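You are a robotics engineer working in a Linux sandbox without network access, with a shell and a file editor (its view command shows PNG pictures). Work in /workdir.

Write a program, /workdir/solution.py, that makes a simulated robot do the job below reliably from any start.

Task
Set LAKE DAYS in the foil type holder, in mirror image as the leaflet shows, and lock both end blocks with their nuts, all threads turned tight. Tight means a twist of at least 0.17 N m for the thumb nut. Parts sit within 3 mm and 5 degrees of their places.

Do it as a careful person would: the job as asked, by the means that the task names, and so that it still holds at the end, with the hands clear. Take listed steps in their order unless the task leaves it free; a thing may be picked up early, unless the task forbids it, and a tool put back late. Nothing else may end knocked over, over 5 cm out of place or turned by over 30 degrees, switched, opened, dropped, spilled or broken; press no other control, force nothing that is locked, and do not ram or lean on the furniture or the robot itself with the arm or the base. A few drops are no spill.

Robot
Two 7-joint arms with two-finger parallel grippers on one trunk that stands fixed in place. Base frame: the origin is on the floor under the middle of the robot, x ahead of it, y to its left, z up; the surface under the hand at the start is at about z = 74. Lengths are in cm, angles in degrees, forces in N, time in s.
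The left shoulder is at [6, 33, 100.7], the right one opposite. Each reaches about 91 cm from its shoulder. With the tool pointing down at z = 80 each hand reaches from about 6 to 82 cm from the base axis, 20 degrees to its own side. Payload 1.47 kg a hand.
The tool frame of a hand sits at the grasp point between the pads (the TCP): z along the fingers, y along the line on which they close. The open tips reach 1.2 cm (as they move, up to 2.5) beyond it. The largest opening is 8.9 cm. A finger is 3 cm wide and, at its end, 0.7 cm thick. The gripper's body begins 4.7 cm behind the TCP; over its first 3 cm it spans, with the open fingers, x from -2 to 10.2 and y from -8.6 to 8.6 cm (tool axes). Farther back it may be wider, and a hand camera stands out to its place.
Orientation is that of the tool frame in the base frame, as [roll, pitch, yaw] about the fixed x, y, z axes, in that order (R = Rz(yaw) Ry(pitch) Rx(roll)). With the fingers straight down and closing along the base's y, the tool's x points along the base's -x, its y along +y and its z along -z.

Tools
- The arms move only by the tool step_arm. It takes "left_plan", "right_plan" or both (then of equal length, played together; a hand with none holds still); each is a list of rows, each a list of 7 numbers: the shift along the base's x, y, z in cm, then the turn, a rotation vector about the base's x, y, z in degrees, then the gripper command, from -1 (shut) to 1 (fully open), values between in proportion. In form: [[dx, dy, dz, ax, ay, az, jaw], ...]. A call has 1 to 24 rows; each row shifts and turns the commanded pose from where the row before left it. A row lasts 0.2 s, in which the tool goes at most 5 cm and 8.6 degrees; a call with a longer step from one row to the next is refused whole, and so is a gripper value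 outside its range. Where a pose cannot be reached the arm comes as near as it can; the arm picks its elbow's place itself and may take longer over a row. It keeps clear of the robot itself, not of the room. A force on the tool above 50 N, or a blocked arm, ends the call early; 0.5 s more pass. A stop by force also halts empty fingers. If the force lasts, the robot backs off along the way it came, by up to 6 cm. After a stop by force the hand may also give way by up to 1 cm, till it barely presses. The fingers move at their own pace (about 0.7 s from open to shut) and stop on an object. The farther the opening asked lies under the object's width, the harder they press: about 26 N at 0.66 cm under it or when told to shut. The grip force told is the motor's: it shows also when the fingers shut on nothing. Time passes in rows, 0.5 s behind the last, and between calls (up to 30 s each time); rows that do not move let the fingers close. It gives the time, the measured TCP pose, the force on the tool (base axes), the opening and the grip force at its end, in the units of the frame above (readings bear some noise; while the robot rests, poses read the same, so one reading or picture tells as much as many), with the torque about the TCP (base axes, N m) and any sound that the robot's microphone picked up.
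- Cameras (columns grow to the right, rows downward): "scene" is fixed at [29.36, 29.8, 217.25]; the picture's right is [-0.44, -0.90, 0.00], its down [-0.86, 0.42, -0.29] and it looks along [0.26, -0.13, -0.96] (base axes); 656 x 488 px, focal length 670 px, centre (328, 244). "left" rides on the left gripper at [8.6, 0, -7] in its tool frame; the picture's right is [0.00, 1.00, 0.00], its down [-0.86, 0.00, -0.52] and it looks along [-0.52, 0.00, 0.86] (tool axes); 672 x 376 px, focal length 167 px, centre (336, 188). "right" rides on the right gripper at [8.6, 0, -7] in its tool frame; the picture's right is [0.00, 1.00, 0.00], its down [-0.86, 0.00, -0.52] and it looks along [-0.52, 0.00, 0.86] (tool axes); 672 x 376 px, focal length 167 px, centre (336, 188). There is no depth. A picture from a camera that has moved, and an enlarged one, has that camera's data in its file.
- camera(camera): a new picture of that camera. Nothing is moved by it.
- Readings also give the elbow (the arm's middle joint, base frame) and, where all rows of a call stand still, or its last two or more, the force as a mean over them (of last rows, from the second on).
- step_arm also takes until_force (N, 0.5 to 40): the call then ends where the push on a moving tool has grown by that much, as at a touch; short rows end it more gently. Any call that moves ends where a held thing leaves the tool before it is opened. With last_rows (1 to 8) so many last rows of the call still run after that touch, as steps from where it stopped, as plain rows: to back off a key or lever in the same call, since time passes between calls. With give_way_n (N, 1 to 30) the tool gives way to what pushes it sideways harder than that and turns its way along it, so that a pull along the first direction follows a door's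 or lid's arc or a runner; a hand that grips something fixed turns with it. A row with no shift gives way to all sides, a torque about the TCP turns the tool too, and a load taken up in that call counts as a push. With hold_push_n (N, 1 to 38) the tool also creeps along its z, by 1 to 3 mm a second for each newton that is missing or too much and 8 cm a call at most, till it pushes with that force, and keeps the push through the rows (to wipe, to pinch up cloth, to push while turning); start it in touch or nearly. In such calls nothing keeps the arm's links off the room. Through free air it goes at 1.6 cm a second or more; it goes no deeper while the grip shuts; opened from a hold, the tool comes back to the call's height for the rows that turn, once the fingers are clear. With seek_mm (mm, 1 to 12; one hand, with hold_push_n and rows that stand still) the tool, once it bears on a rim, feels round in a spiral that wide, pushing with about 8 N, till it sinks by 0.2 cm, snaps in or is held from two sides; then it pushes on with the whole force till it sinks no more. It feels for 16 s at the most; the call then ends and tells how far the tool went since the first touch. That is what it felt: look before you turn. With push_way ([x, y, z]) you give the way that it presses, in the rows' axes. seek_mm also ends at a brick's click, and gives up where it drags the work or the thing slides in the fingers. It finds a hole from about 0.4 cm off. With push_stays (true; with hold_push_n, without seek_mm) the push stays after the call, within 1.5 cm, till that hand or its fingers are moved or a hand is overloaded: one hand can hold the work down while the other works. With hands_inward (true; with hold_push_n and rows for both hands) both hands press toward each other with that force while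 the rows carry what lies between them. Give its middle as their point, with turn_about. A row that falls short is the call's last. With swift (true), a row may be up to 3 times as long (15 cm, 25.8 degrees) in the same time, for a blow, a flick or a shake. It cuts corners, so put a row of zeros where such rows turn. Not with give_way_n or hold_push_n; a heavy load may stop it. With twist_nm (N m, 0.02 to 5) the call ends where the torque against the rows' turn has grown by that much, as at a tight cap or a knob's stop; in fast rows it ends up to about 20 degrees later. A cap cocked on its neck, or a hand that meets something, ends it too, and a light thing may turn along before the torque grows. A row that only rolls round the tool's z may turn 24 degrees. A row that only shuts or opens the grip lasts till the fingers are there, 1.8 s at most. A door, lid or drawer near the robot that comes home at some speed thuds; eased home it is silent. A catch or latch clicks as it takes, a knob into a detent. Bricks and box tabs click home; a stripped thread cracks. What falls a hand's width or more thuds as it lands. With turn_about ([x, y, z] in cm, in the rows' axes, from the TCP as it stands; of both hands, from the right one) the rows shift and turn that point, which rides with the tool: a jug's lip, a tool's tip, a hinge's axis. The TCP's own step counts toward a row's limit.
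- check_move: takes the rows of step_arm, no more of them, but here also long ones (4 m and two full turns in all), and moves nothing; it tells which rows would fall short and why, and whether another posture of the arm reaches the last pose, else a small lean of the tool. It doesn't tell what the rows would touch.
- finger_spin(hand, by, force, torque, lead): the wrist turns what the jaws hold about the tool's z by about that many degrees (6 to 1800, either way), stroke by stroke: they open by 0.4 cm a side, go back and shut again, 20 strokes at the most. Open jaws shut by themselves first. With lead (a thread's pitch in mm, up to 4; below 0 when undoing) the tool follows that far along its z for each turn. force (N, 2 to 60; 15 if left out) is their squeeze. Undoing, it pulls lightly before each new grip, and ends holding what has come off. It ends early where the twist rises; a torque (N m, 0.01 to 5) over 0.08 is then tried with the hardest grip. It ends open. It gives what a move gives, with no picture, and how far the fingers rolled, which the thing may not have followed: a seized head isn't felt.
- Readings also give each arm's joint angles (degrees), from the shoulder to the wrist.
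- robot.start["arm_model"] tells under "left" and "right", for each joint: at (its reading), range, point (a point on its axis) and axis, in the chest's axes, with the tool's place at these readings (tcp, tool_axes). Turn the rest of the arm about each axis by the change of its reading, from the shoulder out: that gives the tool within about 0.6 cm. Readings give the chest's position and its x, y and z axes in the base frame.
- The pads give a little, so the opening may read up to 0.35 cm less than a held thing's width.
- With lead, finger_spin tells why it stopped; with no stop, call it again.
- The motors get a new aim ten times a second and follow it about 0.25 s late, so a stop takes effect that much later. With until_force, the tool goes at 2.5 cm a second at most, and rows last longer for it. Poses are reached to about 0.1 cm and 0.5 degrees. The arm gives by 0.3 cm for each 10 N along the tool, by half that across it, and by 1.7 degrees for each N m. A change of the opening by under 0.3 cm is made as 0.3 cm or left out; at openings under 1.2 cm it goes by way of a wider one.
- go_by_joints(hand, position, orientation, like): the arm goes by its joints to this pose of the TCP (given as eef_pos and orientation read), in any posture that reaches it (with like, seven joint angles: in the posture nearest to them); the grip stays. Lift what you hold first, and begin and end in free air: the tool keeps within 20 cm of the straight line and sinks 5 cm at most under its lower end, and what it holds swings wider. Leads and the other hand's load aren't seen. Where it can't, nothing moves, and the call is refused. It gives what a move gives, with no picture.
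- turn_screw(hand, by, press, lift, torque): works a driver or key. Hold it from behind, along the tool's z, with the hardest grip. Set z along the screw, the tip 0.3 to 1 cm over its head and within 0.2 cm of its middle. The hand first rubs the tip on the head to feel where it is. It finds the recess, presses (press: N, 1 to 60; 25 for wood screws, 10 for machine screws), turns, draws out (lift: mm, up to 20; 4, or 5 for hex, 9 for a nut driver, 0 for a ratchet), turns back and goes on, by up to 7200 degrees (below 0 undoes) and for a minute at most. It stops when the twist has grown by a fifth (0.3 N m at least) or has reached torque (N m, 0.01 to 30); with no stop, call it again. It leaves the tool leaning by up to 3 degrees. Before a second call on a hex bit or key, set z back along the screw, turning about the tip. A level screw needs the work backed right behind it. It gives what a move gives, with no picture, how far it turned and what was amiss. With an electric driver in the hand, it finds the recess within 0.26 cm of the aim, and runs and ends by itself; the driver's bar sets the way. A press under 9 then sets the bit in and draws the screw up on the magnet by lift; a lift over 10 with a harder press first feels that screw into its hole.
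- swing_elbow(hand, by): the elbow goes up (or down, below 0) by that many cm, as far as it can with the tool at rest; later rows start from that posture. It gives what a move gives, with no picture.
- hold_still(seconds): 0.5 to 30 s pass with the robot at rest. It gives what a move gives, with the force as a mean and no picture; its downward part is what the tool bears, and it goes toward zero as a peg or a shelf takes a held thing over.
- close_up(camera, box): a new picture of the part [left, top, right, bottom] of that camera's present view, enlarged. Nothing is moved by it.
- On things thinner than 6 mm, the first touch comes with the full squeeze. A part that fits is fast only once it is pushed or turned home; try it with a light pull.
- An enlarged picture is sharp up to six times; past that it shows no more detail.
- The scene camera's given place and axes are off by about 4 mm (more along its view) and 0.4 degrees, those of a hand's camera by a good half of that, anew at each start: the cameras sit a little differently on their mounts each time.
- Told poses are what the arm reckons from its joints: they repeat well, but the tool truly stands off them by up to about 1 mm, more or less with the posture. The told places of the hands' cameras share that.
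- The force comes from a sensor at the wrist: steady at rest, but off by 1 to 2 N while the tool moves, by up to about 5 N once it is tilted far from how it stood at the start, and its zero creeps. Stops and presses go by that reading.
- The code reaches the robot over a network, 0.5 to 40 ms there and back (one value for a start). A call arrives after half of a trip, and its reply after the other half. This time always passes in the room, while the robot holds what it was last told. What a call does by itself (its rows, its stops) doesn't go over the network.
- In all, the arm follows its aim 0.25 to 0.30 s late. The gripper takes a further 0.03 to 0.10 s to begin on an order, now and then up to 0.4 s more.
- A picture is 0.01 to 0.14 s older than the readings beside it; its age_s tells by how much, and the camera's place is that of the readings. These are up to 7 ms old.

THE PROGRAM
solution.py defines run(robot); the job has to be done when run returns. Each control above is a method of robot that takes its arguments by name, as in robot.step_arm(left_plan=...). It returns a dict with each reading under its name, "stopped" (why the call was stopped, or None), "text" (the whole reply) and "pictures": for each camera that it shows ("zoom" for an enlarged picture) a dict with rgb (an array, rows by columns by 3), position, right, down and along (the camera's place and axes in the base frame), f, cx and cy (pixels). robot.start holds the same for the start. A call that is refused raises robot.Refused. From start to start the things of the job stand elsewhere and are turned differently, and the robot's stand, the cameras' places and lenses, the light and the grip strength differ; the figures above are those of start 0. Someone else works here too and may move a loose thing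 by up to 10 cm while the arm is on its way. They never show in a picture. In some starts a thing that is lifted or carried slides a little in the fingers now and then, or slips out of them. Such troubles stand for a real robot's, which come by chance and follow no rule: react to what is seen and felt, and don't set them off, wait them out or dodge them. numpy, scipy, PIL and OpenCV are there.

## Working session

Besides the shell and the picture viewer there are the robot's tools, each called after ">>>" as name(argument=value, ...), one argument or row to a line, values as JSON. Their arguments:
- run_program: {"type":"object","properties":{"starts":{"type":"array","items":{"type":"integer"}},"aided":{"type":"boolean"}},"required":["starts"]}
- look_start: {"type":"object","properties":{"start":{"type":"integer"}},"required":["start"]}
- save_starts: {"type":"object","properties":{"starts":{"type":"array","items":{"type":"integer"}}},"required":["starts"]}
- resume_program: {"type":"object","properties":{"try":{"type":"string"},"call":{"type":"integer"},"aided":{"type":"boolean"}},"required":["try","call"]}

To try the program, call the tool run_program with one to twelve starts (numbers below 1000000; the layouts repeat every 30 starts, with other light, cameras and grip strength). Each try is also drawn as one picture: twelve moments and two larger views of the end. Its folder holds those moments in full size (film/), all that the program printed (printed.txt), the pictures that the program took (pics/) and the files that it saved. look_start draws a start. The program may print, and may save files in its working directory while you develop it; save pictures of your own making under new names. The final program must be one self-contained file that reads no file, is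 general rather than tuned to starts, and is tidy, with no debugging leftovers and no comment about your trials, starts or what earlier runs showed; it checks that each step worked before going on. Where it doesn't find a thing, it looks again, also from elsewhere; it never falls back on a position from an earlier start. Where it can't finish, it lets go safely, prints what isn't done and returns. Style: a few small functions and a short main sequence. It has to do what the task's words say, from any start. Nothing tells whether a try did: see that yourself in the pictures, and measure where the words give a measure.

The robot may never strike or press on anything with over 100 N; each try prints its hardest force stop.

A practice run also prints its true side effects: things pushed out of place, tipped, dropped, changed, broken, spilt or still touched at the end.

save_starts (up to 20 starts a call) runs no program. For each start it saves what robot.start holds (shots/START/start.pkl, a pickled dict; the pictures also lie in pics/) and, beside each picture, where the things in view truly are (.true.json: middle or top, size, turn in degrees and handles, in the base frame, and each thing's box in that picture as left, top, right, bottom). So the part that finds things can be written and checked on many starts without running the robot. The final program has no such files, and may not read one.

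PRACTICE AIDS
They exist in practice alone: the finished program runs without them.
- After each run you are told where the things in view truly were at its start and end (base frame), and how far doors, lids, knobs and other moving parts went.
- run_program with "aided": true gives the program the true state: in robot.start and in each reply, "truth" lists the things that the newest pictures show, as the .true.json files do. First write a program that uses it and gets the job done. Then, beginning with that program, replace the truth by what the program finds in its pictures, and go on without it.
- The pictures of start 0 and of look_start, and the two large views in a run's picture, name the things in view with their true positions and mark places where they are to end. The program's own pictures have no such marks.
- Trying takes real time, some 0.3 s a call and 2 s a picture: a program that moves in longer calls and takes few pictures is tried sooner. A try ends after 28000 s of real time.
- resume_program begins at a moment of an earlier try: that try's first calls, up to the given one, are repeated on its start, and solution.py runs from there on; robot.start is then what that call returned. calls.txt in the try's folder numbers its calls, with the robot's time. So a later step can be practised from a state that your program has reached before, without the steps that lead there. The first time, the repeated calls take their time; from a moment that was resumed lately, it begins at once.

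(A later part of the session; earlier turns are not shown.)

```bash
cd /workdir && cat src/a_base.py src/b_arm.py
```

```text
"""Set LAKE DAYS in the foil type holder and lock both end blocks with their nuts.

Lengths are in cm and angles in degrees; poses are 4x4 matrices in the robot's base frame.
The holder's frame has its origin in the middle of the plate's top, x along the row to the
robot's right, y toward the handle and z up. A type that is set has the same axes.
"""
from collections import Counter
from contextlib import suppress
from copy import copy
from dataclasses import dataclass
from functools import lru_cache
from itertools import product

import cv2
import numpy as np
from scipy.spatial.transform import Rotation

# ---------------------------------------------------------------- the things of the job

WIDTHS = {'L': 1.6, 'A': 2.25, 'K': 2.05, 'E': 1.75, 'D': 2.15, 'Y': 2.35, 'S': 1.85, 'N': 2.45, 'R': 1.95, 'F': 1.5}
SIZES = {**{letter: (width, 2.4, 2.4) for letter, width in WIDTHS.items()},
         'space': (1.2, 2.4, 2.0), 'block': (5.0, 2.4, 1.0), 'nut': (2.4, 2.4, 1.3), 'unknown': (2.8, 2.8, 2.8)}
# The raised, mirrored letters as seen on the types' faces: polygons in tenths of a millimetre.
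GLYPHS = {
    'L': '21,96 21,-57 -66,-57 -66,-96 66,-96 66,96',
    'A': '-14,96 -99,-96 -56,-96 -33,-44 33,-44 56,-96 99,-96 14,96 | 0,31 16,-6 -16,-6',
    'K': '-68,96 16,5 -88,-96 -31,-96 48,-19 48,-96 89,-96 89,96 48,96 48,27 -15,96',
    'E': '-70,96 -70,58 23,58 23,20 -67,20 -67,-18 23,-18 23,-58 -74,-58 -74,-96 73,-96 73,96',
    'D': '12,96 -35,87 -68,65 -87,34 -94,0 -86,-35 -65,-66 -32,-88 11,-96 93,-96 93,96 | '
         '18,58 50,58 50,-58 16,-58 -18,-51 -37,-36 -47,-17 -50,0 -46,22 -34,41 -13,53',
    'Y': '-104,96 -22,2 -22,-96 22,-96 22,2 104,96 49,96 0,40 -49,96',
    'S': '-22,96 -69,82 -69,33 -35,52 -13,59 10,58 20,54 26,48 14,33 -59,-3 -79,-41 -73,-63 -57,-81 -31,-92 2,-97 '
         '39,-93 77,-78 77,-23 42,-49 17,-59 -12,-58 -27,-48 -13,-29 60,8 79,41 72,65 55,82 25,94',
    'N': '-108,96 -108,-96 -70,-96 61,28 61,-96 108,-96 108,96 70,96 -61,-28 -61,96',
    'R': '4,96 -23,81 -37,63 -42,36 -35,11 -19,-5 -84,-96 -33,-96 7,-38 24,-22 40,-18 40,-96 82,-96 82,96 | '
         '40,60 40,18 17,20 6,26 1,38 5,52 17,58',
    'F': '-61,96 -61,58 15,58 15,24 -60,24 -60,-14 15,-14 15,-96 61,-96 61,96',
}
GLYPH_TOP, TYPE_FACE = 1.2, 1.05
ROW = ['L', 'A', 'K', 'E', 'space', 'D', 'A', 'Y', 'S']
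PLATE_CORNER = (14.12, 3.46, -0.06)
STUD_X, STUD_TOP = 12.47, 2.1
HOLE_X = 1.05
TABLE_Z, MAT_Z, TRAY_Z = -2.8, -1.6, -1.2
NOMINAL_TABLE_Z = 74.0
# Boxes in the holder's frame, as x0, x1, y0, y1, top; later ones lie on earlier ones.
TABLE = (-59.5, 59.5, -38.5, 41.5, TABLE_Z)
MAT = (-43.0, 43.0, -11.2, 41.5, MAT_Z)
TRAYS = [(-37.6, -17.6, -8.7, 6.3, -0.8), (17.6, 37.6, -8.7, 6.3, -0.8)]
TRAY_FLOORS = [(x0 + .5, x1 - .5, y0 + .5, y1 - .5, TRAY_Z) for x0, x1, y0, y1, _ in TRAYS]
HOLDER = [(-14.15, 14.15, -3.5, 3.5, 0.0), (-9.9, 9.9, 1.25, 2.05, 0.8), (-9.9, 9.9, -2.05, -1.25, 0.8),
          (-0.35, 0.35, 3.5, 6.0, -0.3), (-1.1, 1.1, 5.8, 14.0, 0.5)]
STUDS = [(x - .3, x + .3, -.3, .3, STUD_TOP) for x in (-STUD_X, STUD_X)]
LEAFLET_HALF_WIDTH, LEAFLET_FOOT, LEAFLET_SLOPE = 21.5, 23.0, 1.6

# ---------------------------------------------------------------- geometry

UP = np.array([0.0, 0.0, 1.0])


class Trouble(Exception):
    """A step could not be done."""


def name_of(kind):
    return {'space': 'the word space', 'block': 'an end block', 'nut': 'a thumb nut'}.get(kind, f'the type {kind}')


def note(*values):
    print(*[np.round(v, 2) if isinstance(v, (float, np.ndarray, np.floating)) else v for v in values])


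def frame(rotation=np.eye(3), origin=(0, 0, 0)):
    rotation, origin = np.asarray(rotation, float), np.asarray(origin, float)
    pose = np.zeros(np.broadcast_shapes(rotation.shape[:-2], origin.shape[:-1]) + (4, 4))
    pose[..., :3, :3], pose[..., :3, 3], pose[..., 3, 3] = rotation, origin, 1
    return pose


def shift(x=0.0, y=0.0, z=0.0):
    return frame(origin=np.stack(np.broadcast_arrays(x, y, z), -1))


def spin(rotvec):
    rotvec = np.asarray(rotvec, float)
    matrices = Rotation.from_rotvec(rotvec.reshape(-1, 3), degrees=True).as_matrix()
    return frame(matrices.reshape(rotvec.shape[:-1] + (3, 3)))


def turn(axis, degrees):
    return spin(np.multiply.outer(degrees, np.eye(3)['xyz'.index(axis)]))


def moved(pose, by):
    return frame(origin=by) @ pose


def apply(pose, points):
    return points @ np.swapaxes(pose[..., :3, :3], -1, -2) + pose[..., None, :3, 3]


def inv(pose):
    return np.linalg.inv(pose)


def unit(vectors):
    return vectors / np.maximum(np.linalg.norm(vectors, axis=-1, keepdims=True), 1e-9)


def dot(a, b):
    return (a * b).sum(-1)


def rotvec_between(a, b):
    """The turn from pose a to pose b, about the base's axes."""
    return Rotation.from_matrix(b[..., :3, :3] @ np.swapaxes(a[..., :3, :3], -1, -2)).as_rotvec(degrees=True)


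def angle_between(a, b):
    trace = (a[..., :3, :3] * b[..., :3, :3]).sum((-1, -2))
    return np.degrees(np.arccos(np.clip((trace - 1) / 2, -1, 1)))


def distance(a, b):
    return np.linalg.norm(a[..., :3, 3] - b[..., :3, 3], axis=-1)


def tipped_to(direction):
    """The shortest turn that takes the vertical to this direction."""
    axis = np.cross(UP, direction)
    return spin(unit(axis) * np.degrees(np.arctan2(np.linalg.norm(axis, axis=-1), direction[..., 2]))[..., None])


def heading(pose):
    """The pose's turn about its own z, once that axis is set upright."""
    level = inv(tipped_to(pose[:3, 2])) @ pose
    return np.degrees(np.arctan2(level[1, 0], level[0, 0]))


def grid(*axes):
    return np.stack(np.meshgrid(*axes, indexing='ij'), -1).reshape(-1, len(axes))


def steps(limit, step):
    """Evenly spaced values from -limit to limit, with zero among them."""
    count = int(round(limit / step))
    return np.arange(-count, count + 1) * step


def corners(size):
    return grid(*[(-s / 2, s / 2) for s in size])


def lean(tool):
    """How far the tool points off straight down."""
    return np.degrees(np.arccos(np.clip(-tool[..., 2, 2], -1, 1)))


@dataclass(eq=False)
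class Piece:
    """A thing on the bench, with how clearly its edges showed and how well its letter matched."""
    kind: str
    pose: np.ndarray
    clear: float = 0.0
    match: float = 0.0

    @property
    def place(self):
        return self.pose[:3, 3]

    @property
    def corners(self):
        return apply(self.pose, corners(SIZES[self.kind]))


class Bench:
    """The holder's pose, the furniture round it, the pieces that are set and the loose ones known so far."""
    CELL, LOW, SHAPE = 0.1, np.array([-75.0, -60.0]), (1200, 1500)

    def __init__(self, holder):
        self.holder = holder
        self.row, self.loose = [], []
        self.furniture = np.full(self.SHAPE, -30.0, np.float32)
        for x0, x1, y0, y1, top in [TABLE, MAT] + TRAYS + TRAY_FLOORS + HOLDER + STUDS:
            (c0, r0), (c1, r1) = self.cells(np.array([[x0, y0], [x1, y1]]))
            self.furniture[r0:r1 + 1, c0:c1 + 1] = top
        x, y = (np.arange(n) * self.CELL + low for n, low in zip(self.SHAPE[::-1], self.LOW))
        leaflet = np.minimum(MAT_Z + (y - LEAFLET_FOOT) * LEAFLET_SLOPE, 26.0)
        self.furniture[np.ix_(y > LEAFLET_FOOT, abs(x) < LEAFLET_HALF_WIDTH)] = leaflet[y > LEAFLET_FOOT, None]
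        self.furniture[y > TABLE[3]] = 30.0

    def others(self, piece=None):
        return [other for other in self.row + self.loose if other is not piece]

    def cells(self, local):
        cells = np.rint((local[..., :2] - self.LOW) / self.CELL).astype(np.int32)
        return np.clip(cells, 0, np.array(self.SHAPE[::-1], np.int32) - 1)

    def local(self, points):
        return (points - self.holder[:3, 3]) @ self.holder[:3, :3]

    def world(self, points):
        return np.asarray(points, float) @ self.holder[:3, :3].T + self.holder[:3, 3]

    def height(self, points, relief=None):
        """The height of the surface under or over these points."""
        cells = self.cells(self.local(points))
        return (self.furniture if relief is None else relief)[cells[..., 1], cells[..., 0]] + self.holder[2, 3]

    def clearance(self, points, relief):
        return (points[..., 2] - self.height(points, relief)).min(-1)

    def relief(self, without=None, margin=0.2):
        """A height map of the furniture and the pieces, widened by the margin."""
        relief = self.furniture.copy()
        for piece in self.others(without):
            points = self.local(piece.corners)
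            patch = cv2.fillConvexPoly(np.zeros(self.SHAPE, np.uint8), cv2.convexHull(self.cells(points)), 1) > 0
            relief[patch] = np.maximum(relief[patch], points[:, 2].max())
        size = 2 * int(round(margin / self.CELL)) + 1
        return cv2.dilate(relief, np.ones((size, size), np.uint8))


# ---------------------------------------------------------------- the arms

FULL_GAP, FINGER_HALF_WIDTH, FINGER_THICKNESS = 8.88, 1.6, 0.685
UPPER_ARM, FOREARM, FOREARM_BEND, WRIST_OFFSET, WRIST_TO_TCP = 29.77, 35.12, 12.75, 7.6, 24.7
MAX_STRETCH, MAX_ROLL = 64.3, 145
FELL_SHORT = 'the arm fell short'
TOOL_DOWN = turn('x', 180)


def tip_reach(gap):
    """How far the fingertips stand beyond the TCP at this opening."""
    return float(np.interp(gap, [0, 2.4, 4.0, 5.8, 7.4, FULL_GAP], [2.46, 2.51, 2.41, 2.14, 1.75, 1.25]))


def gripper_boxes(gap):
    """The fingers and the rest of the hand, as pairs of opposite corners in the tool's frame."""
    y, z = gap / 2, tip_reach(gap)
    finger = np.array([[(-FINGER_HALF_WIDTH, y, z - 4.1), (FINGER_HALF_WIDTH, y + FINGER_THICKNESS, z)],
                       [(-1.1, y + FINGER_THICKNESS, z - 4.1), (1.1, y + 1.3, z - 0.85)]])
    linkage = np.array([[(-1.2, y + 0.2, z - 7.2), (1.2, y + 2.8, z - 4.1)],
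                        [(-1.0, y + 2.8, z - 9.0), (1.0, y + 5.1, z - 5.8)]])
    body = np.array([[(-2.3, -5.2, -8.0), (2.3, 5.2, -4.6)], [(-3.8, -6.2, -18.0), (3.8, 5.2, -8.0)],
                     [(-5.5, -2.8, -12.0), (-3.8, 2.8, -8.0)], [(-4.0, -4.0, -30.0), (4.0, 4.0, -18.0)]])
    mirror = np.array([1, -1, 1])
    return np.vstack([finger, finger * mirror]), np.vstack([linkage, linkage * mirror, body])


def box_surface(low, high, spacing):
    low, high = np.minimum(low, high), np.maximum(low, high)
    points = grid(*[np.linspace(a, b, int(np.ceil((b - a) / spacing)) + 1) for a, b in zip(low, high)])
    return points[(np.isclose(points, low) | np.isclose(points, high)).any(1)]


@lru_cache(maxsize=None)
def hand_points(gap):
    """Points on the hand and its camera, without the fingers."""
    camera = np.array([[(7.4, -1.4, -9.8), (10.2, 1.4, -6.5)], [(9.5, -1.4, -9.8), (10.9, 1.4, -8.0)]])
    points = np.vstack([box_surface(*box, 2.0) for box in np.vstack([gripper_boxes(gap)[1], camera])])
    return points[(points[:, 2] > -12.1) | (points[:, 2] < -29) | (abs(points[:, 0]) > 3.7)]


@lru_cache(maxsize=None)
def finger_points(narrowest, widest):
    """Points on the fingers' rounded ends, all the way between two openings."""
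    rim = [(0, 0), (0.55, 0), (1.1, 0), (1.45, 0.15), (1.6, 0.5), (1.6, 1.3), (1.6, 2.2)]
    across = np.linspace(narrowest / 2 + 0.05, widest / 2 + FINGER_THICKNESS, 3)
    points = [(x, y, -back) for x, back in rim for y in across] + [(x, widest / 2 + 1.3, -0.85) for x in (0, 1.1)]
    points = np.array(points) + tip_reach(narrowest) * UP
    return np.unique((points * grid((1, -1), (1, -1), [1])[:, None]).reshape(-1, 3), axis=0)


def gap_to_jaw(gap):
    return float(np.clip(2 * gap / FULL_GAP - 1, -1, 1))


def line(start, end, step=4.5, angle=8.0):
    """Poses on the straight way from start to end, without the start."""
    rotvec = rotvec_between(start, end)
    count = max(1, int(np.ceil(max(distance(start, end) / step, np.linalg.norm(rotvec) / angle))))
    part = np.arange(1, count + 1)[:, None] / count
    poses = spin(part * rotvec) @ start
    poses[:, :3, 3] = start[:3, 3] + part * (end[:3, 3] - start[:3, 3])
    return list(poses)


def swing(start, end, extra):
    """Poses from start to end that blend the tool's lean and its roll, rolling by extra more."""
    leans = [rotvec_between(np.eye(4), tipped_to(-pose[:3, 2])) for pose in (start, end)]
    first, last = (heading(pose @ TOOL_DOWN) for pose in (start, end))
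    roll = (last - first + 180) % 360 - 180 + extra
    count = int(np.ceil(max(distance(start, end) / 4.2, np.hypot(roll, np.linalg.norm(leans[1] - leans[0])) / 7.5, 1)))
    part = np.linspace(0, 1, count + 1)[:, None]
    poses = spin(leans[0] + part * (leans[1] - leans[0])) @ turn('z', first + part[:, 0] * roll) @ TOOL_DOWN
    poses[:, :3, 3] = start[:3, 3] + part * (end[:3, 3] - start[:3, 3])
    return poses


class Arm:
    """One arm: its commanded pose, its last readings, what it holds and what it can reach."""

    def __init__(self, robot, side):
        self.robot, self.side = robot, side
        model = robot.start['arm_model'][side]
        self.shoulder = np.add(robot.start['chest position'], model['point'][0])
        self.roll_sign = np.sign(np.dot(model['axis'][6], model['tool_axes'][2]))
        self.reading = robot.start
        self.aim = self.pose
        self.opening = FULL_GAP
        self.held = None
        self.mount_error = np.eye(4)
        self.out_of_reach = []
        self.parked = False

    @property
    def pose(self):
        rotation = Rotation.from_euler('xyz', self.reading[self.side + '_orientation'], degrees=True)
        return frame(rotation.as_matrix(), self.reading[self.side + '_eef_pos'])

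    @property
    def gap(self):
        return self.reading[self.side + '_finger_gap']

    @property
    def joints(self):
        return np.array(self.reading[self.side + '_joint angles'])

    @property
    def roll(self):
        return self.roll_sign * self.joints[6]

    def call(self, control, **arguments):
        """Use one of the robot's controls for this hand, and go on from where it leaves the tool."""
        self.reading = getattr(self.robot, control)(hand=self.side, **arguments)
        self.aim = self.pose

    def play(self, poses, **options):
        """Lead the tool through these poses. Returns why it was stopped, or None."""
        self.parked = False
        for first in range(0, len(poses), 24):
            way = np.array([self.aim] + list(poses[first:first + 24]))
            jaws = [gap_to_jaw(self.opening)] * (len(way) - 1)
            rows = np.c_[np.diff(way[:, :3, 3], axis=0), rotvec_between(way[:-1], way[1:]), jaws]
            self.reading = self.robot.step_arm(**{self.side + '_plan': rows.tolist()}, **options)
            is_short = distance(self.pose, way[-1]) > 1.0 or angle_between(self.pose, way[-1]) > 5
            stopped = self.reading['stopped'] or (FELL_SHORT if is_short else None)
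            self.aim = self.pose if stopped else way[-1]
            if stopped:
                return stopped
        return None

    def go(self, goal, step=1.5, **options):
        """Go straight to the goal and come to rest. Returns why it was stopped, or None."""
        stopped = self.play(line(self.aim, goal, step) + [goal], **options)
        self.aim = self.pose
        return stopped

    def set_gap(self, opening):
        self.opening = opening
        self.play([self.aim])

    def posture(self, poses):
        """With the elbow up: the wrist's place, the stretch, the wrist's bend and the last joint's angle."""
        along = poses[..., :3, 2]
        flange = poses[..., :3, 3] - WRIST_TO_TCP * along
        forearm = unit(flange - self.shoulder)
        for _ in range(4):
            outward = unit(forearm - dot(forearm, along)[..., None] * along)
            wrist = flange - WRIST_OFFSET * outward
            stretch = np.linalg.norm(wrist - self.shoulder, axis=-1)
            ahead = unit(wrist - self.shoulder)
            cosine = (FOREARM ** 2 + stretch ** 2 - UPPER_ARM ** 2) / (2 * FOREARM * stretch)
            droop = (np.arccos(np.clip(cosine, -1, 1)) + np.radians(FOREARM_BEND))[..., None]
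            forearm = np.cos(droop) * ahead - np.sin(droop) * unit(UP - ahead[..., 2:] * ahead)
        bend = np.degrees(np.arccos(np.clip(dot(forearm, along), -1, 1)))
        roll = np.degrees(np.arctan2(dot(np.cross(outward, poses[..., :3, 0]), along), dot(outward, poses[..., :3, 0])))
        return wrist, stretch, bend, roll

    def strain(self, poses, spare=1.0):
        """How awkward these poses are for the arm; infinite where it can't take them."""
        wrist, stretch, bend, roll = self.posture(poses)
        able = ((stretch < MAX_STRETCH - spare) & (stretch > 24) & (bend > 25) & (bend < 150) & (abs(roll) < MAX_ROLL)
                & (wrist[..., 2] > NOMINAL_TABLE_Z + 12))
        for failed in self.out_of_reach:
            able &= (distance(poses, failed) > 8) | (angle_between(poses, failed) > 20)
        return np.where(able, (roll / 110) ** 2 + ((stretch - 45) / 20) ** 2 + ((bend - 85) / 50) ** 2, np.inf)

    def travel(self, bench, goal, opening=None):
        """Go over everything on the bench to the goal and come to rest. Tells whether the tool got there."""
        self.opening = self.opening if opening is None else opening
        gaps = sorted(round(gap, 1) for gap in (self.gap, self.opening))
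        points = np.vstack([finger_points(*gaps), hand_points(gaps[1])] + ([self.held.corners] if self.held else []))
        relief = np.maximum(bench.relief(margin=1.0), STUD_TOP + 0.3)

        def lifted(way):
            return moved(way, np.maximum(1.2 - bench.clearance(apply(way, points), relief), 0)[:, None] * UP)

        def cost(way):
            roll = np.unwrap(self.posture(way)[3], period=360)
            roll += 360 * np.round((self.roll - roll[0]) / 360)
            return len(way) + 10 * np.maximum(abs(roll[1:]) - 172, 0).sum() + np.ptp(way[:, 2, 3])

        ends = lifted(np.array([self.aim, goal]))
        way = [self.aim, *min((lifted(swing(*ends, extra)) for extra in (0, 360, -360)), key=cost)]
        rows = [pose for start, end in zip(way, way[1:]) for pose in line(start, end, 4.9, 8.5)]
        stopped = self.play(rows + line(way[-1], goal, 2.0) + [goal] * 2)
        self.aim = self.pose
        if stopped == FELL_SHORT:
            self.out_of_reach.append(goal)
        return not stopped
```

```bash
cd /workdir && cat src/c_cam.py src/d_holder.py src/e_blobs.py
```

```text
# ---------------------------------------------------------------- pictures

CAMERA_MOUNT = frame(np.array([[0, 1, 0], [-0.8559, 0, -0.5172], [-0.5172, 0, 0.8559]]).T, (8.57, 0, -7.1))
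HAND_F, HAND_SIZE = 167.1, np.array([672, 376])
EDGE_NOISE = 0.06


def hidden_by_box(box, eye, points):
    rays = points - eye
    a, b = ((corner - eye) / np.where(abs(rays) < 1e-6, 1e-6, rays) for corner in box)
    enter, leave = np.minimum(a, b).max(-1), np.maximum(a, b).min(-1)
    return (enter < leave) & (enter > 0) & (enter < 0.99)


def hidden_by_hand(points, gap):
    """Which of these points, given in the tool's frame, the hand hides from its own camera."""
    fingers, rest = gripper_boxes(gap)
    return np.any([hidden_by_box(box, CAMERA_MOUNT[:3, 3], points) for box in np.vstack([fingers, rest[:5]])], axis=0)


def hand_pixels(points):
    """Where points in the tool's frame show in the hand camera's whole picture."""
    local = (points - CAMERA_MOUNT[:3, 3]) @ CAMERA_MOUNT[:3, :3]
    return HAND_F * local[..., :2] / np.maximum(local[..., 2:], 1e-3) + HAND_SIZE / 2


class View:
    """A picture with its camera's pose and, for a hand's camera, the hand's pose and opening."""

    def __init__(self, picture, mount_error=None, gap=None):
        told = frame(np.array([picture['right'], picture['down'], picture['along']]).T, picture['position'])
        self.tool = None if mount_error is None else told @ inv(CAMERA_MOUNT)
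        self.camera = told if mount_error is None else told @ mount_error
        self.gap = gap
        self.blockers = []
        self.f, self.centre = picture['f'], np.array([picture['cx'], picture['cy']]) - 0.5
        self.image = cv2.GaussianBlur(picture['rgb'].astype(np.float32), (0, 0), 0.7)
        self.size = np.array(self.image.shape[1::-1])

    @property
    def eye(self):
        return self.camera[:3, 3]

    def project(self, points):
        local = (points - self.eye) @ self.camera[:3, :3]
        return self.f * local[..., :2] / np.maximum(local[..., 2:], 1e-3) + self.centre

    def pixel_size(self, point):
        return dot(point - self.eye, self.camera[:3, 2]) / self.f

    def frames(self, points):
        pixels = self.project(points)
        return ((pixels > 1) & (pixels < self.size - 2)).all(-1)

    def shows(self, points):
        shown = self.frames(points)
        if self.gap is not None:
            shown[shown] = ~hidden_by_hand((points[shown] - self.tool[:3, 3]) @ self.tool[:3, :3], self.gap)
        for piece in self.blockers:
            to_piece = inv(piece.pose)
            box = corners(SIZES[piece.kind])[[0, -1]]
            shown[shown] = ~hidden_by_box(box, apply(to_piece, self.eye[None]), apply(to_piece, points[shown]))
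        return shown

    def behind(self, pieces):
        """This view, with what these pieces hide left out."""
        view = copy(self)
        view.blockers = list(pieces)
        return view

    def sample(self, pixels, image=None):
        """The picture's values at these pixel places."""
        image = self.image if image is None else image
        flat = pixels.reshape(-1, 2)
        padded = np.zeros((len(flat) // 1024 + 1, 1024, 2), np.float32)
        padded.reshape(-1, 2)[:len(flat)] = np.clip(flat, -1, 4000)
        values = cv2.remap(image, padded, None, cv2.INTER_LINEAR, borderMode=cv2.BORDER_REPLICATE)
        return values.reshape((-1,) + image.shape[2:])[:len(flat)].reshape(pixels.shape[:-1] + image.shape[2:])


def take_tile(arm, middle, zoom):
    """An enlarged picture of the hand camera's view round this pixel."""
    half = HAND_SIZE / zoom / 2
    middle = np.clip(middle, half, HAND_SIZE - half)
    box = [int(round(v)) for v in (*(middle - half), *(middle + half))]
    return View(arm.robot.close_up(camera=arm.side, box=box)['pictures']['zoom'], arm.mount_error, arm.gap)


def take_view(arm, points):
    """An enlarged picture, from where the hand is, that takes in these points."""
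    pixels = hand_pixels(apply(inv(arm.pose), points))
    low, high = pixels.min(0), pixels.max(0)
    return take_tile(arm, (low + high) / 2, float(np.clip((HAND_SIZE / (high - low + 10)).min(), 1.5, 6)))


class Outline:
    """Points on a thing's edges, in its own frame.

    Each has the edge's direction, the normals of two faces of which one must be in sight, the normal
    of a face that must be in sight anyway, and the way in which the picture gets brighter, if known.
    """

    def __init__(self, edges, spacing=0.15):
        rows = []
        for start, end, faces, needed, brighter in edges:
            count = max(1, int(round(np.linalg.norm(end - start) / spacing)))
            rows += [(start + (k + 0.5) / count * (end - start), unit(end - start), faces, needed, brighter)
                     for k in range(count)]
        self.points, self.along, self.faces, self.needed, self.brighter = (np.array(column, float) for column in zip(*rows))
        self.signed = self.brighter.any(1)


def edge(start, end, faces=(UP, UP), needed=(0, 0, 0), brighter=(0, 0, 0)):
    return tuple(np.asarray(part, float) for part in (start, end, faces, needed, brighter))


def placed(edges, pose):
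    turned = pose[:3, :3].T
    return [edge(*apply(pose, np.array([start, end])), *(way @ turned for way in ways)) for start, end, *ways in edges]


def edge_probes(view, outline, pose):
    """The outline's points that the view shows: their indices, pixels and normals in the picture."""
    points = apply(pose, outline.points)
    sight = unit(view.eye - points) @ pose[:3, :3]
    facing = (dot(outline.faces, sight[:, None]).max(1) > 0.1) & (dot(outline.needed, sight) >= 0.25 * outline.needed.any(1))
    index = np.flatnonzero(facing)[view.shows(points[facing])]
    pixels = view.project(points[index])
    along, brighter = (view.project(points[index] + 0.01 * way[index] @ pose[:3, :3].T) - pixels
                       for way in (outline.along, outline.brighter))
    normals = unit(along[:, ::-1] * (1, -1))
    return index, pixels, normals * np.where(dot(normals, brighter) < 0, -1, 1)[:, None]


def edge_field(view, blur):
    """Per pixel: the way the picture brightens, and the doubled angle of its colour edge; both saturate."""
    logs = np.log(view.image + 25)
    gx, gy = (cv2.Sobel(logs, cv2.CV_32F, *order, scale=0.25) for order in ((1, 0), (0, 1)))
    light = np.dstack([gx[..., :2].mean(-1), gy[..., :2].mean(-1)])
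    colour = np.dstack([(gx * gx - gy * gy).sum(-1), 2 * (gx * gy).sum(-1)])
    return cv2.GaussianBlur(np.dstack([light / (np.linalg.norm(light, axis=-1, keepdims=True) + 0.2),
                                       colour / ((gx * gx + gy * gy).sum(-1, keepdims=True) + 0.012)]), (0, 0), blur)


def search_edges(views, outlines, starts, offsets, blur):
    """Try each start shifted by each offset against the views' edges. Returns each start's best pose, best first."""
    scores, counts = np.zeros((len(starts), len(offsets))), np.zeros(len(starts))
    for view, outline in zip(views, outlines):
        edges = edge_field(view, max(blur / abs(view.pixel_size(apply(starts[0], outline.points).mean(0))), 0.5))
        for k, start in enumerate(starts):
            index, _, normals = edge_probes(view, outline, start)
            nx, ny = normals.T
            signed = outline.signed[index, None]
            weights = np.c_[normals * signed, np.c_[nx * nx - ny * ny, 2 * nx * ny] * ~signed].astype(np.float32)
            values = view.sample(view.project(apply(start, outline.points[index]) + offsets[:, None]), edges)
            scores[k] += values.reshape(len(offsets), -1) @ weights.ravel()
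            counts[k] += len(index)
    order = np.argsort(-scores.max(1) / np.maximum(counts, 0.7 * counts.max() + 1))
    return moved(np.asarray(starts)[order], offsets[scores.argmax(1)[order]])


def find_edges(view, outline, pose, radius):
    """Search across each shown edge point for the edge in the picture.

    Returns the indices, the places found, the normals and how clear each edge is, from 0 to 1.
    """
    index, pixels, normals = edge_probes(view, outline, pose)
    if not len(index):
        return index, pixels, normals, np.zeros(0)
    reach = np.maximum(radius / view.pixel_size(apply(pose, outline.points[index])), 1.5)
    offsets = steps(min(reach.max(), 40) + 2, 0.5)
    sideways = normals[:, None, None, ::-1] * (1, -1) * np.array([-1.5, 0, 1.5])[:, None]
    strips = pixels[:, None, None] + offsets[:, None, None] * normals[:, None, None] + sideways
    profile = view.sample(strips).mean(2)
    slope, offsets = profile[:, 4:] - profile[:, :-4], offsets[2:-2]
    signed = outline.signed[index, None]
    contrast = np.where(signed, slope[..., :2].mean(-1), np.linalg.norm(slope, axis=-1) / 1.7).clip(0)
    before, peak, after = contrast[:, :-2], contrast[:, 1:-1], contrast[:, 2:]
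    clear = peak / (peak + np.where(signed, 0.2, 0.06) * (profile[:, 3:-3].mean(-1) + 25))
    nearness = offsets[1:-1] / reach[:, None]
    merit = clear * (peak >= before) * (peak > after) * np.exp(-nearness ** 2) * (abs(nearness) <= 1)
    best = (np.arange(len(index)), merit.argmax(1))
    between = 0.25 * (before - after)[best] / np.minimum((before - 2 * peak + after)[best], -1e-6)
    found = offsets[1:-1][best[1]] + between.clip(-0.25, 0.25)
    return index, pixels + found[:, None] * normals, normals, np.where(merit[best] > 0, clear[best], 0)


def track(views, outlines, pose, freedom, radii=(0.3, 0.2, 0.12, 0.07), axes=np.eye(4)):
    """Fit each view's outline to its edges, starting from this pose.

    freedom gives how far the pose may be off: three shifts and three turns along the given axes, 0 where fixed.
    """
    freedom = np.asarray(freedom, float)
    free = freedom > 0
    pivot = frame(axes[:3, :3], pose[:3, 3])

    def posed(values):
        change = np.zeros(6)
        change[free] = values * freedom[free]
        return pivot @ frame(origin=change[:3]) @ spin(change[3:]) @ inv(pivot) @ pose

    def misses(values, matches):
        parts = []
        for view, outline, (index, pixels, normals, _) in zip(views, outlines, matches):
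            points = apply(posed(values), outline.points[index])
            parts.append(dot(view.project(points) - pixels, normals) * view.pixel_size(points))
        return np.concatenate(parts)

    values = np.zeros(free.sum())
    for radius in radii:
        matches = [find_edges(view, outline, posed(values), radius) for view, outline in zip(views, outlines)]
        clear = np.concatenate([match[3] for match in matches]) ** 2
        miss = misses(values, matches)
        slopes = np.array([misses(values + 0.01 * way, matches) - miss for way in np.eye(len(values))]).T / 0.01
        step = np.zeros(len(values))
        for width in radius * np.array([1, 0.6, 0.4, 0.3, 0.3]):
            weight = clear / (1 + ((miss + slopes @ step) / width) ** 2) / EDGE_NOISE ** 2
            step = -np.linalg.solve(slopes.T * weight @ slopes + np.eye(len(values)), slopes.T * weight @ miss + values)
        values = values + step
    return posed(values)


def support(views, outlines, pose, radius=0.06):
    """How clearly the views show their outlines at this pose, from 0 to 1."""
    clear = np.concatenate([find_edges(view, outline, pose, radius)[3] for view, outline in zip(views, outlines)])
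    return clear.sum() / max(len(clear), 20)


def finger_outline(is_open):
    """The silhouette of the fingers' ends, in the frame of their camera's nominal place."""
    outer, tip = (5.135, 1.25) if is_open else (0.6, 2.46)
    lines = [((1.6, outer, tip - 0.6), (1.6, outer, tip - 1.6), (0, 1, 0))]
    lines += 3 * [((1.49, outer - 0.05, tip - 0.19), (1.49, outer - 0.35, tip - 0.19), (0, 0, 1))]
    if is_open:
        lines.append(((0.5, 4.51, tip - 0.07), (-0.5, 4.51, tip - 0.07), (0, -1, 0)))
    edges = [edge(start, end, (-UP, -UP), brighter=outward)
             for side in (1, -1) for start, end, outward in np.array(lines) * (1, side, 1)]
    return Outline(placed(edges, inv(CAMERA_MOUNT)), spacing=0.05)


def fit_mount(views):
    """How a hand's camera sits off its nominal place, from a view of the open and one of the shut fingers."""
    outlines = [finger_outline(True), finger_outline(False)]
    for view in views:
        view.camera, view.gap = np.eye(4), None
    rough = search_edges(views, outlines, [np.eye(4)], grid(*[steps(0.9, 0.1)] * 3), 0.05)[0]
    pose = track(views, outlines, rough, (0.3, 0.3, 0.3, 0.25, 0.25, 0.4), (0.15, 0.1, 0.06))
    return inv(pose), support(views, outlines, pose)


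# ---------------------------------------------------------------- finding the holder

def blueness(colours):
    return (colours[..., 2] - colours[..., 0]) / (colours[..., 2] + colours[..., 0] + 20)


def inside(box, local, margin=0.0):
    x0, x1, y0, y1, _ = box
    x, y = local[..., 0], local[..., 1]
    return (x > x0 - margin) & (x < x1 + margin) & (y > y0 - margin) & (y < y1 + margin)


def locate_holder(views):
    """A first pose of the holder, from the pattern that it and the trays leave on the blue mat, and how well that fits."""
    cell = 0.5
    xs, ys = np.arange(0, 130, cell), steps(100, cell)
    points = grid(xs, ys, [NOMINAL_TABLE_Z + 2.0]).reshape(len(xs), len(ys), 3)
    votes = np.zeros(points.shape[:2], np.float32)
    for view in views:
        shown = view.shows(points) & (unit(view.eye - points)[..., 2] > 0.45)
        votes += shown * np.clip((blueness(view.sample(view.project(points))) - 0.05) / 0.1, -1, 1)
    votes = votes.clip(-1, 1)
    offsets = grid(steps(30, cell), steps(50, cell), [0]).reshape(len(steps(30, cell)), -1, 3)
    best = (-1.0, None)
    for yaw in steps(30, 2.0) - 90:
        local = offsets @ turn('z', yaw)[:3, :3]
        gaps = inside(TRAYS[0], local) | inside(TRAYS[1], local) | inside(HOLDER[0], local) | ~inside(MAT, local)
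        pattern = np.where(gaps, -1, 1) * inside((-47, 47, -17, 13, 0), local)
        fit = cv2.matchTemplate(votes, pattern.astype(np.float32), cv2.TM_CCORR) / abs(pattern).sum()
        i, j = np.unravel_index(fit.argmax(), fit.shape)
        place = points[i, j] - offsets[0, 0]
        best = max(best, (fit[i, j], shift(*place[:2], NOMINAL_TABLE_Z - TABLE_Z) @ turn('z', yaw)), key=lambda b: b[0])
    return best[::-1]


def plate_edges():
    loop = np.array([(1, 1, 1), (-1, 1, 1), (-1, -1, 1), (1, -1, 1)]) * PLATE_CORNER
    return [edge(start, end, brighter=-unit((start + end) * (1, 1, 0))) for start, end in zip(loop, np.roll(loop, -1, 0))]


def fit_holder(views, rough):
    """The holder's pose from the plate's edges in several views, and how clearly they show."""
    outlines = [Outline(plate_edges(), spacing=0.25)] * len(views)
    starts = rough @ turn('z', steps(2, 1.0))
    pose = search_edges(views, outlines, starts, grid(steps(1.5, 0.15), steps(1.5, 0.15), steps(0.9, 0.3)), 0.12)[0]
    pose = track(views, outlines, pose, (0.3, 0.3, 0.3, 0, 0, 1.0))
    return pose, support(views, outlines, pose, 0.1)


# ---------------------------------------------------------------- looking

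def tool_turns(leans, headings):
    """Orientations of the tool: each lean toward eight sides, at each heading."""
    tips = [np.zeros(3)] + [lean * turn('z', side)[:3, 0] for lean in leans if lean for side in range(0, 360, 45)]
    return (spin(tips)[:, None] @ turn('z', headings) @ TOOL_DOWN).reshape(-1, 4, 4)


def toward(azimuth, elevation):
    return (turn('z', azimuth) @ turn('y', -np.asarray(elevation)))[..., :3, 0]


def look_at(arm, bench, points, direction=UP, leeway=12.0):
    """Bring the camera to about this direction from the points and take a picture of them. Returns None if it can't."""
    middle = points.mean(0)
    ways = (tipped_to(direction) @ tool_turns((leeway / 2, leeway), [0]) @ TOOL_DOWN)[:, :3, 2]
    ways = ways[ways[:, 2] > 0.4]
    eyes = middle + (np.array([1.0, 1.3])[:, None, None] * np.maximum(17.0, 15.0 / ways[:, 2:]) * ways).reshape(-1, 3)
    poses = shift(*eyes.T)[:, None] @ tool_turns((15, 30), steps(165, 15)) @ shift(*-CAMERA_MOUNT[:3, 3])
    poses = poses[np.isfinite(arm.strain(poses, spare=0.5))]
    around = apply(inv(poses), points)
    pixels = hand_pixels(around)
    poses = poses[((pixels > (110, 4)) & (pixels < (562, 280))).all((1, 2)) & ~hidden_by_hand(around, FULL_GAP).any(1)]
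    sight = apply(poses, CAMERA_MOUNT[None, :3, 3])[:, 0] - middle
    off = np.degrees(np.arccos(np.clip(unit(sight) @ direction, -1, 1)))
    effort = np.maximum(abs(arm.posture(poses)[3] - arm.roll) / 8, distance(arm.aim, poses) / 4.2)
    poses = poses[np.argsort(effort + 6 * off / leeway + lean(poses) / 6 + np.linalg.norm(sight, axis=-1))[:600]]
    hand = np.vstack([finger_points(FULL_GAP, FULL_GAP), hand_points(FULL_GAP)])
    poses = poses[bench.clearance(apply(poses, hand), bench.relief(margin=1.0)) > 3.2]
    for _ in range(2):
        for pose in poses[np.isfinite(arm.strain(poses, spare=0.5))][:1]:
            if arm.travel(bench, pose, FULL_GAP):
                return take_view(arm, points)
    return None


def calibrate(arm, bench):
    """Find how the hand's camera is mounted, from the fingers' silhouettes against the bare table."""
    side = 1 if arm.side == 'right' else -1
    for x, y in ((30, -17), (45, -15), (20, -20)):
        arm.travel(bench, frame(TOOL_DOWN[:3, :3], bench.world((side * x, y, 7.0))), FULL_GAP)
        views = [take_tile(arm, (336, 225), 3.2)]
        arm.set_gap(0)
        views.append(take_tile(arm, (336, 215), 5))
        mount_error, clear = fit_mount(views)
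        if clear > 0.5:
            arm.mount_error = mount_error
            return
    raise Trouble(f'the {arm.side} camera does not show its fingers')


def survey(arm, bench):
    """Pictures from above of this arm's half of the bench."""
    side = 1 if arm.side == 'right' else -1
    views = []
    for x, y in ((36, -19), (18, -8), (36, 3), (18, 13), (36, 22)):
        poses = shift(*bench.world((side * x, y, 0))) @ turn('y', -np.arange(0, 50, 5)) @ TOOL_DOWN
        poses = poses @ shift(*(-26 * UP - CAMERA_MOUNT[:3, 3]))
        for pose in poses[np.isfinite(arm.strain(poses))][:1]:
            arm.travel(bench, pose, FULL_GAP)
            views += [take_tile(arm, (column, 109), 2) for column in (168, 504)]
    return views


def park(arm, bench):
    """Take the hand up and aside, out of the other arm's way, and give the arm an easy posture."""
    if arm.parked:
        return
    side = np.sign(arm.shoulder[1])
    place = arm.shoulder + (28, 17 * side, 0)
    arrived = arm.travel(bench, frame(TOOL_DOWN[:3, :3], place))
    if not arrived:
        arm.go(moved(arm.aim, max(place[2] - arm.aim[2, 3], 0) * UP), 4.0)
    if not arrived or abs(arm.joints[[0, 2]]).max() > 45:
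        with suppress(arm.robot.Refused):
            arm.call('go_by_joints', position=place.tolist(), orientation=[180, 0, 0], like=[0, -30, 0, 137, 0, 72, 0])
    arm.parked = True


def call_up(arm, arms, bench):
    """Make room for this arm to work."""
    for other in arms:
        if other is not arm:
            park(other, bench)
    return arm


def nearest_arm(arms, bench, point):
    return call_up(min(arms, key=lambda arm: np.linalg.norm(arm.shoulder - point)), arms, bench)


# ---------------------------------------------------------------- finding loose things

def unlike_its_line(tint, axis):
    """How far each cell's tint is from recurring three times, 3 to 8 cm away along this axis."""
    pad = [(0, 0)] * 3
    pad[axis] = (40, 40)
    padded, cells = np.pad(tint, pad, constant_values=np.nan), np.arange(tint.shape[axis]) + 40
    apart = [np.linalg.norm(padded.take(cells + side * step, axis) - tint, axis=-1)
             for side in (1, -1) for step in range(15, 41, 5)]
    return np.sort(apart, axis=0)[2]


def strangeness(view, points):
    """How unlike the plain bench and its straight edges each of a grid of points looks; nan where it isn't seen."""
    result = np.full(points.shape[:2], np.nan, np.float32)
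    shown = view.frames(points) & (unit(view.eye - points)[..., 2] > 0.62)
    if shown.any():
        part = np.ix_(shown.any(1), shown.any(0))
        plain = cv2.morphologyEx(view.sample(view.project(points[part])), cv2.MORPH_OPEN, np.ones((3, 3), np.uint8))
        red, green, blue = np.moveaxis(np.log(plain + 12), -1, 0)
        tint = np.dstack([1.5 * (red - green), blue - green, 0.3 * green])
        tint[~shown[part]] = np.nan
        unlike = np.fmin(unlike_its_line(tint, 0), unlike_its_line(tint, 1))
        result[part] = np.clip((unlike - 0.07) / 0.1, 0, 1)
    return result


def find_blobs(views, bench):
    """The middles of the things that stand out in all the views that show their place, clearest first."""
    cell = 0.2
    xs, ys = steps(TABLE[1] - 1, cell), np.arange(TABLE[2] + 1, 30, cell)
    local = grid(xs, ys, [0]).reshape(len(xs), len(ys), 3)
    points = bench.world(local)
    points[..., 2] = np.minimum(bench.height(points), bench.holder[2, 3]) + 0.8
    maps = np.array([strangeness(view, points) for view in views])
    seen = np.isfinite(maps).sum(0)
    hull = np.exp(np.nansum(np.log(maps + 0.4), 0) / np.maximum(seen, 1)) - 0.4
    leaflet = (-LEAFLET_HALF_WIDTH - 1, LEAFLET_HALF_WIDTH + 1, LEAFLET_FOOT - 1.5, 50, 0)
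    hull[(seen == 0) | inside(leaflet, local) | inside(HOLDER[-1], local, 0.5)] = 0
    hull = hull.astype(np.float32)
    smooth = cv2.GaussianBlur(hull, (0, 0), 0.6 / cell)
    blobs = []
    while smooth.max() > 0.3:
        peak = np.unravel_index(smooth.argmax(), smooth.shape)
        apart = np.linalg.norm(local - local[peak], axis=-1)
        weights = hull * (apart < 1.9)
        middle = np.tensordot(weights, points, 2) / weights.sum()
        blobs.append((np.r_[middle[:2], bench.height(middle) + 1.1], smooth[peak]))
        smooth[apart < 2.4] = 0
    return blobs
```

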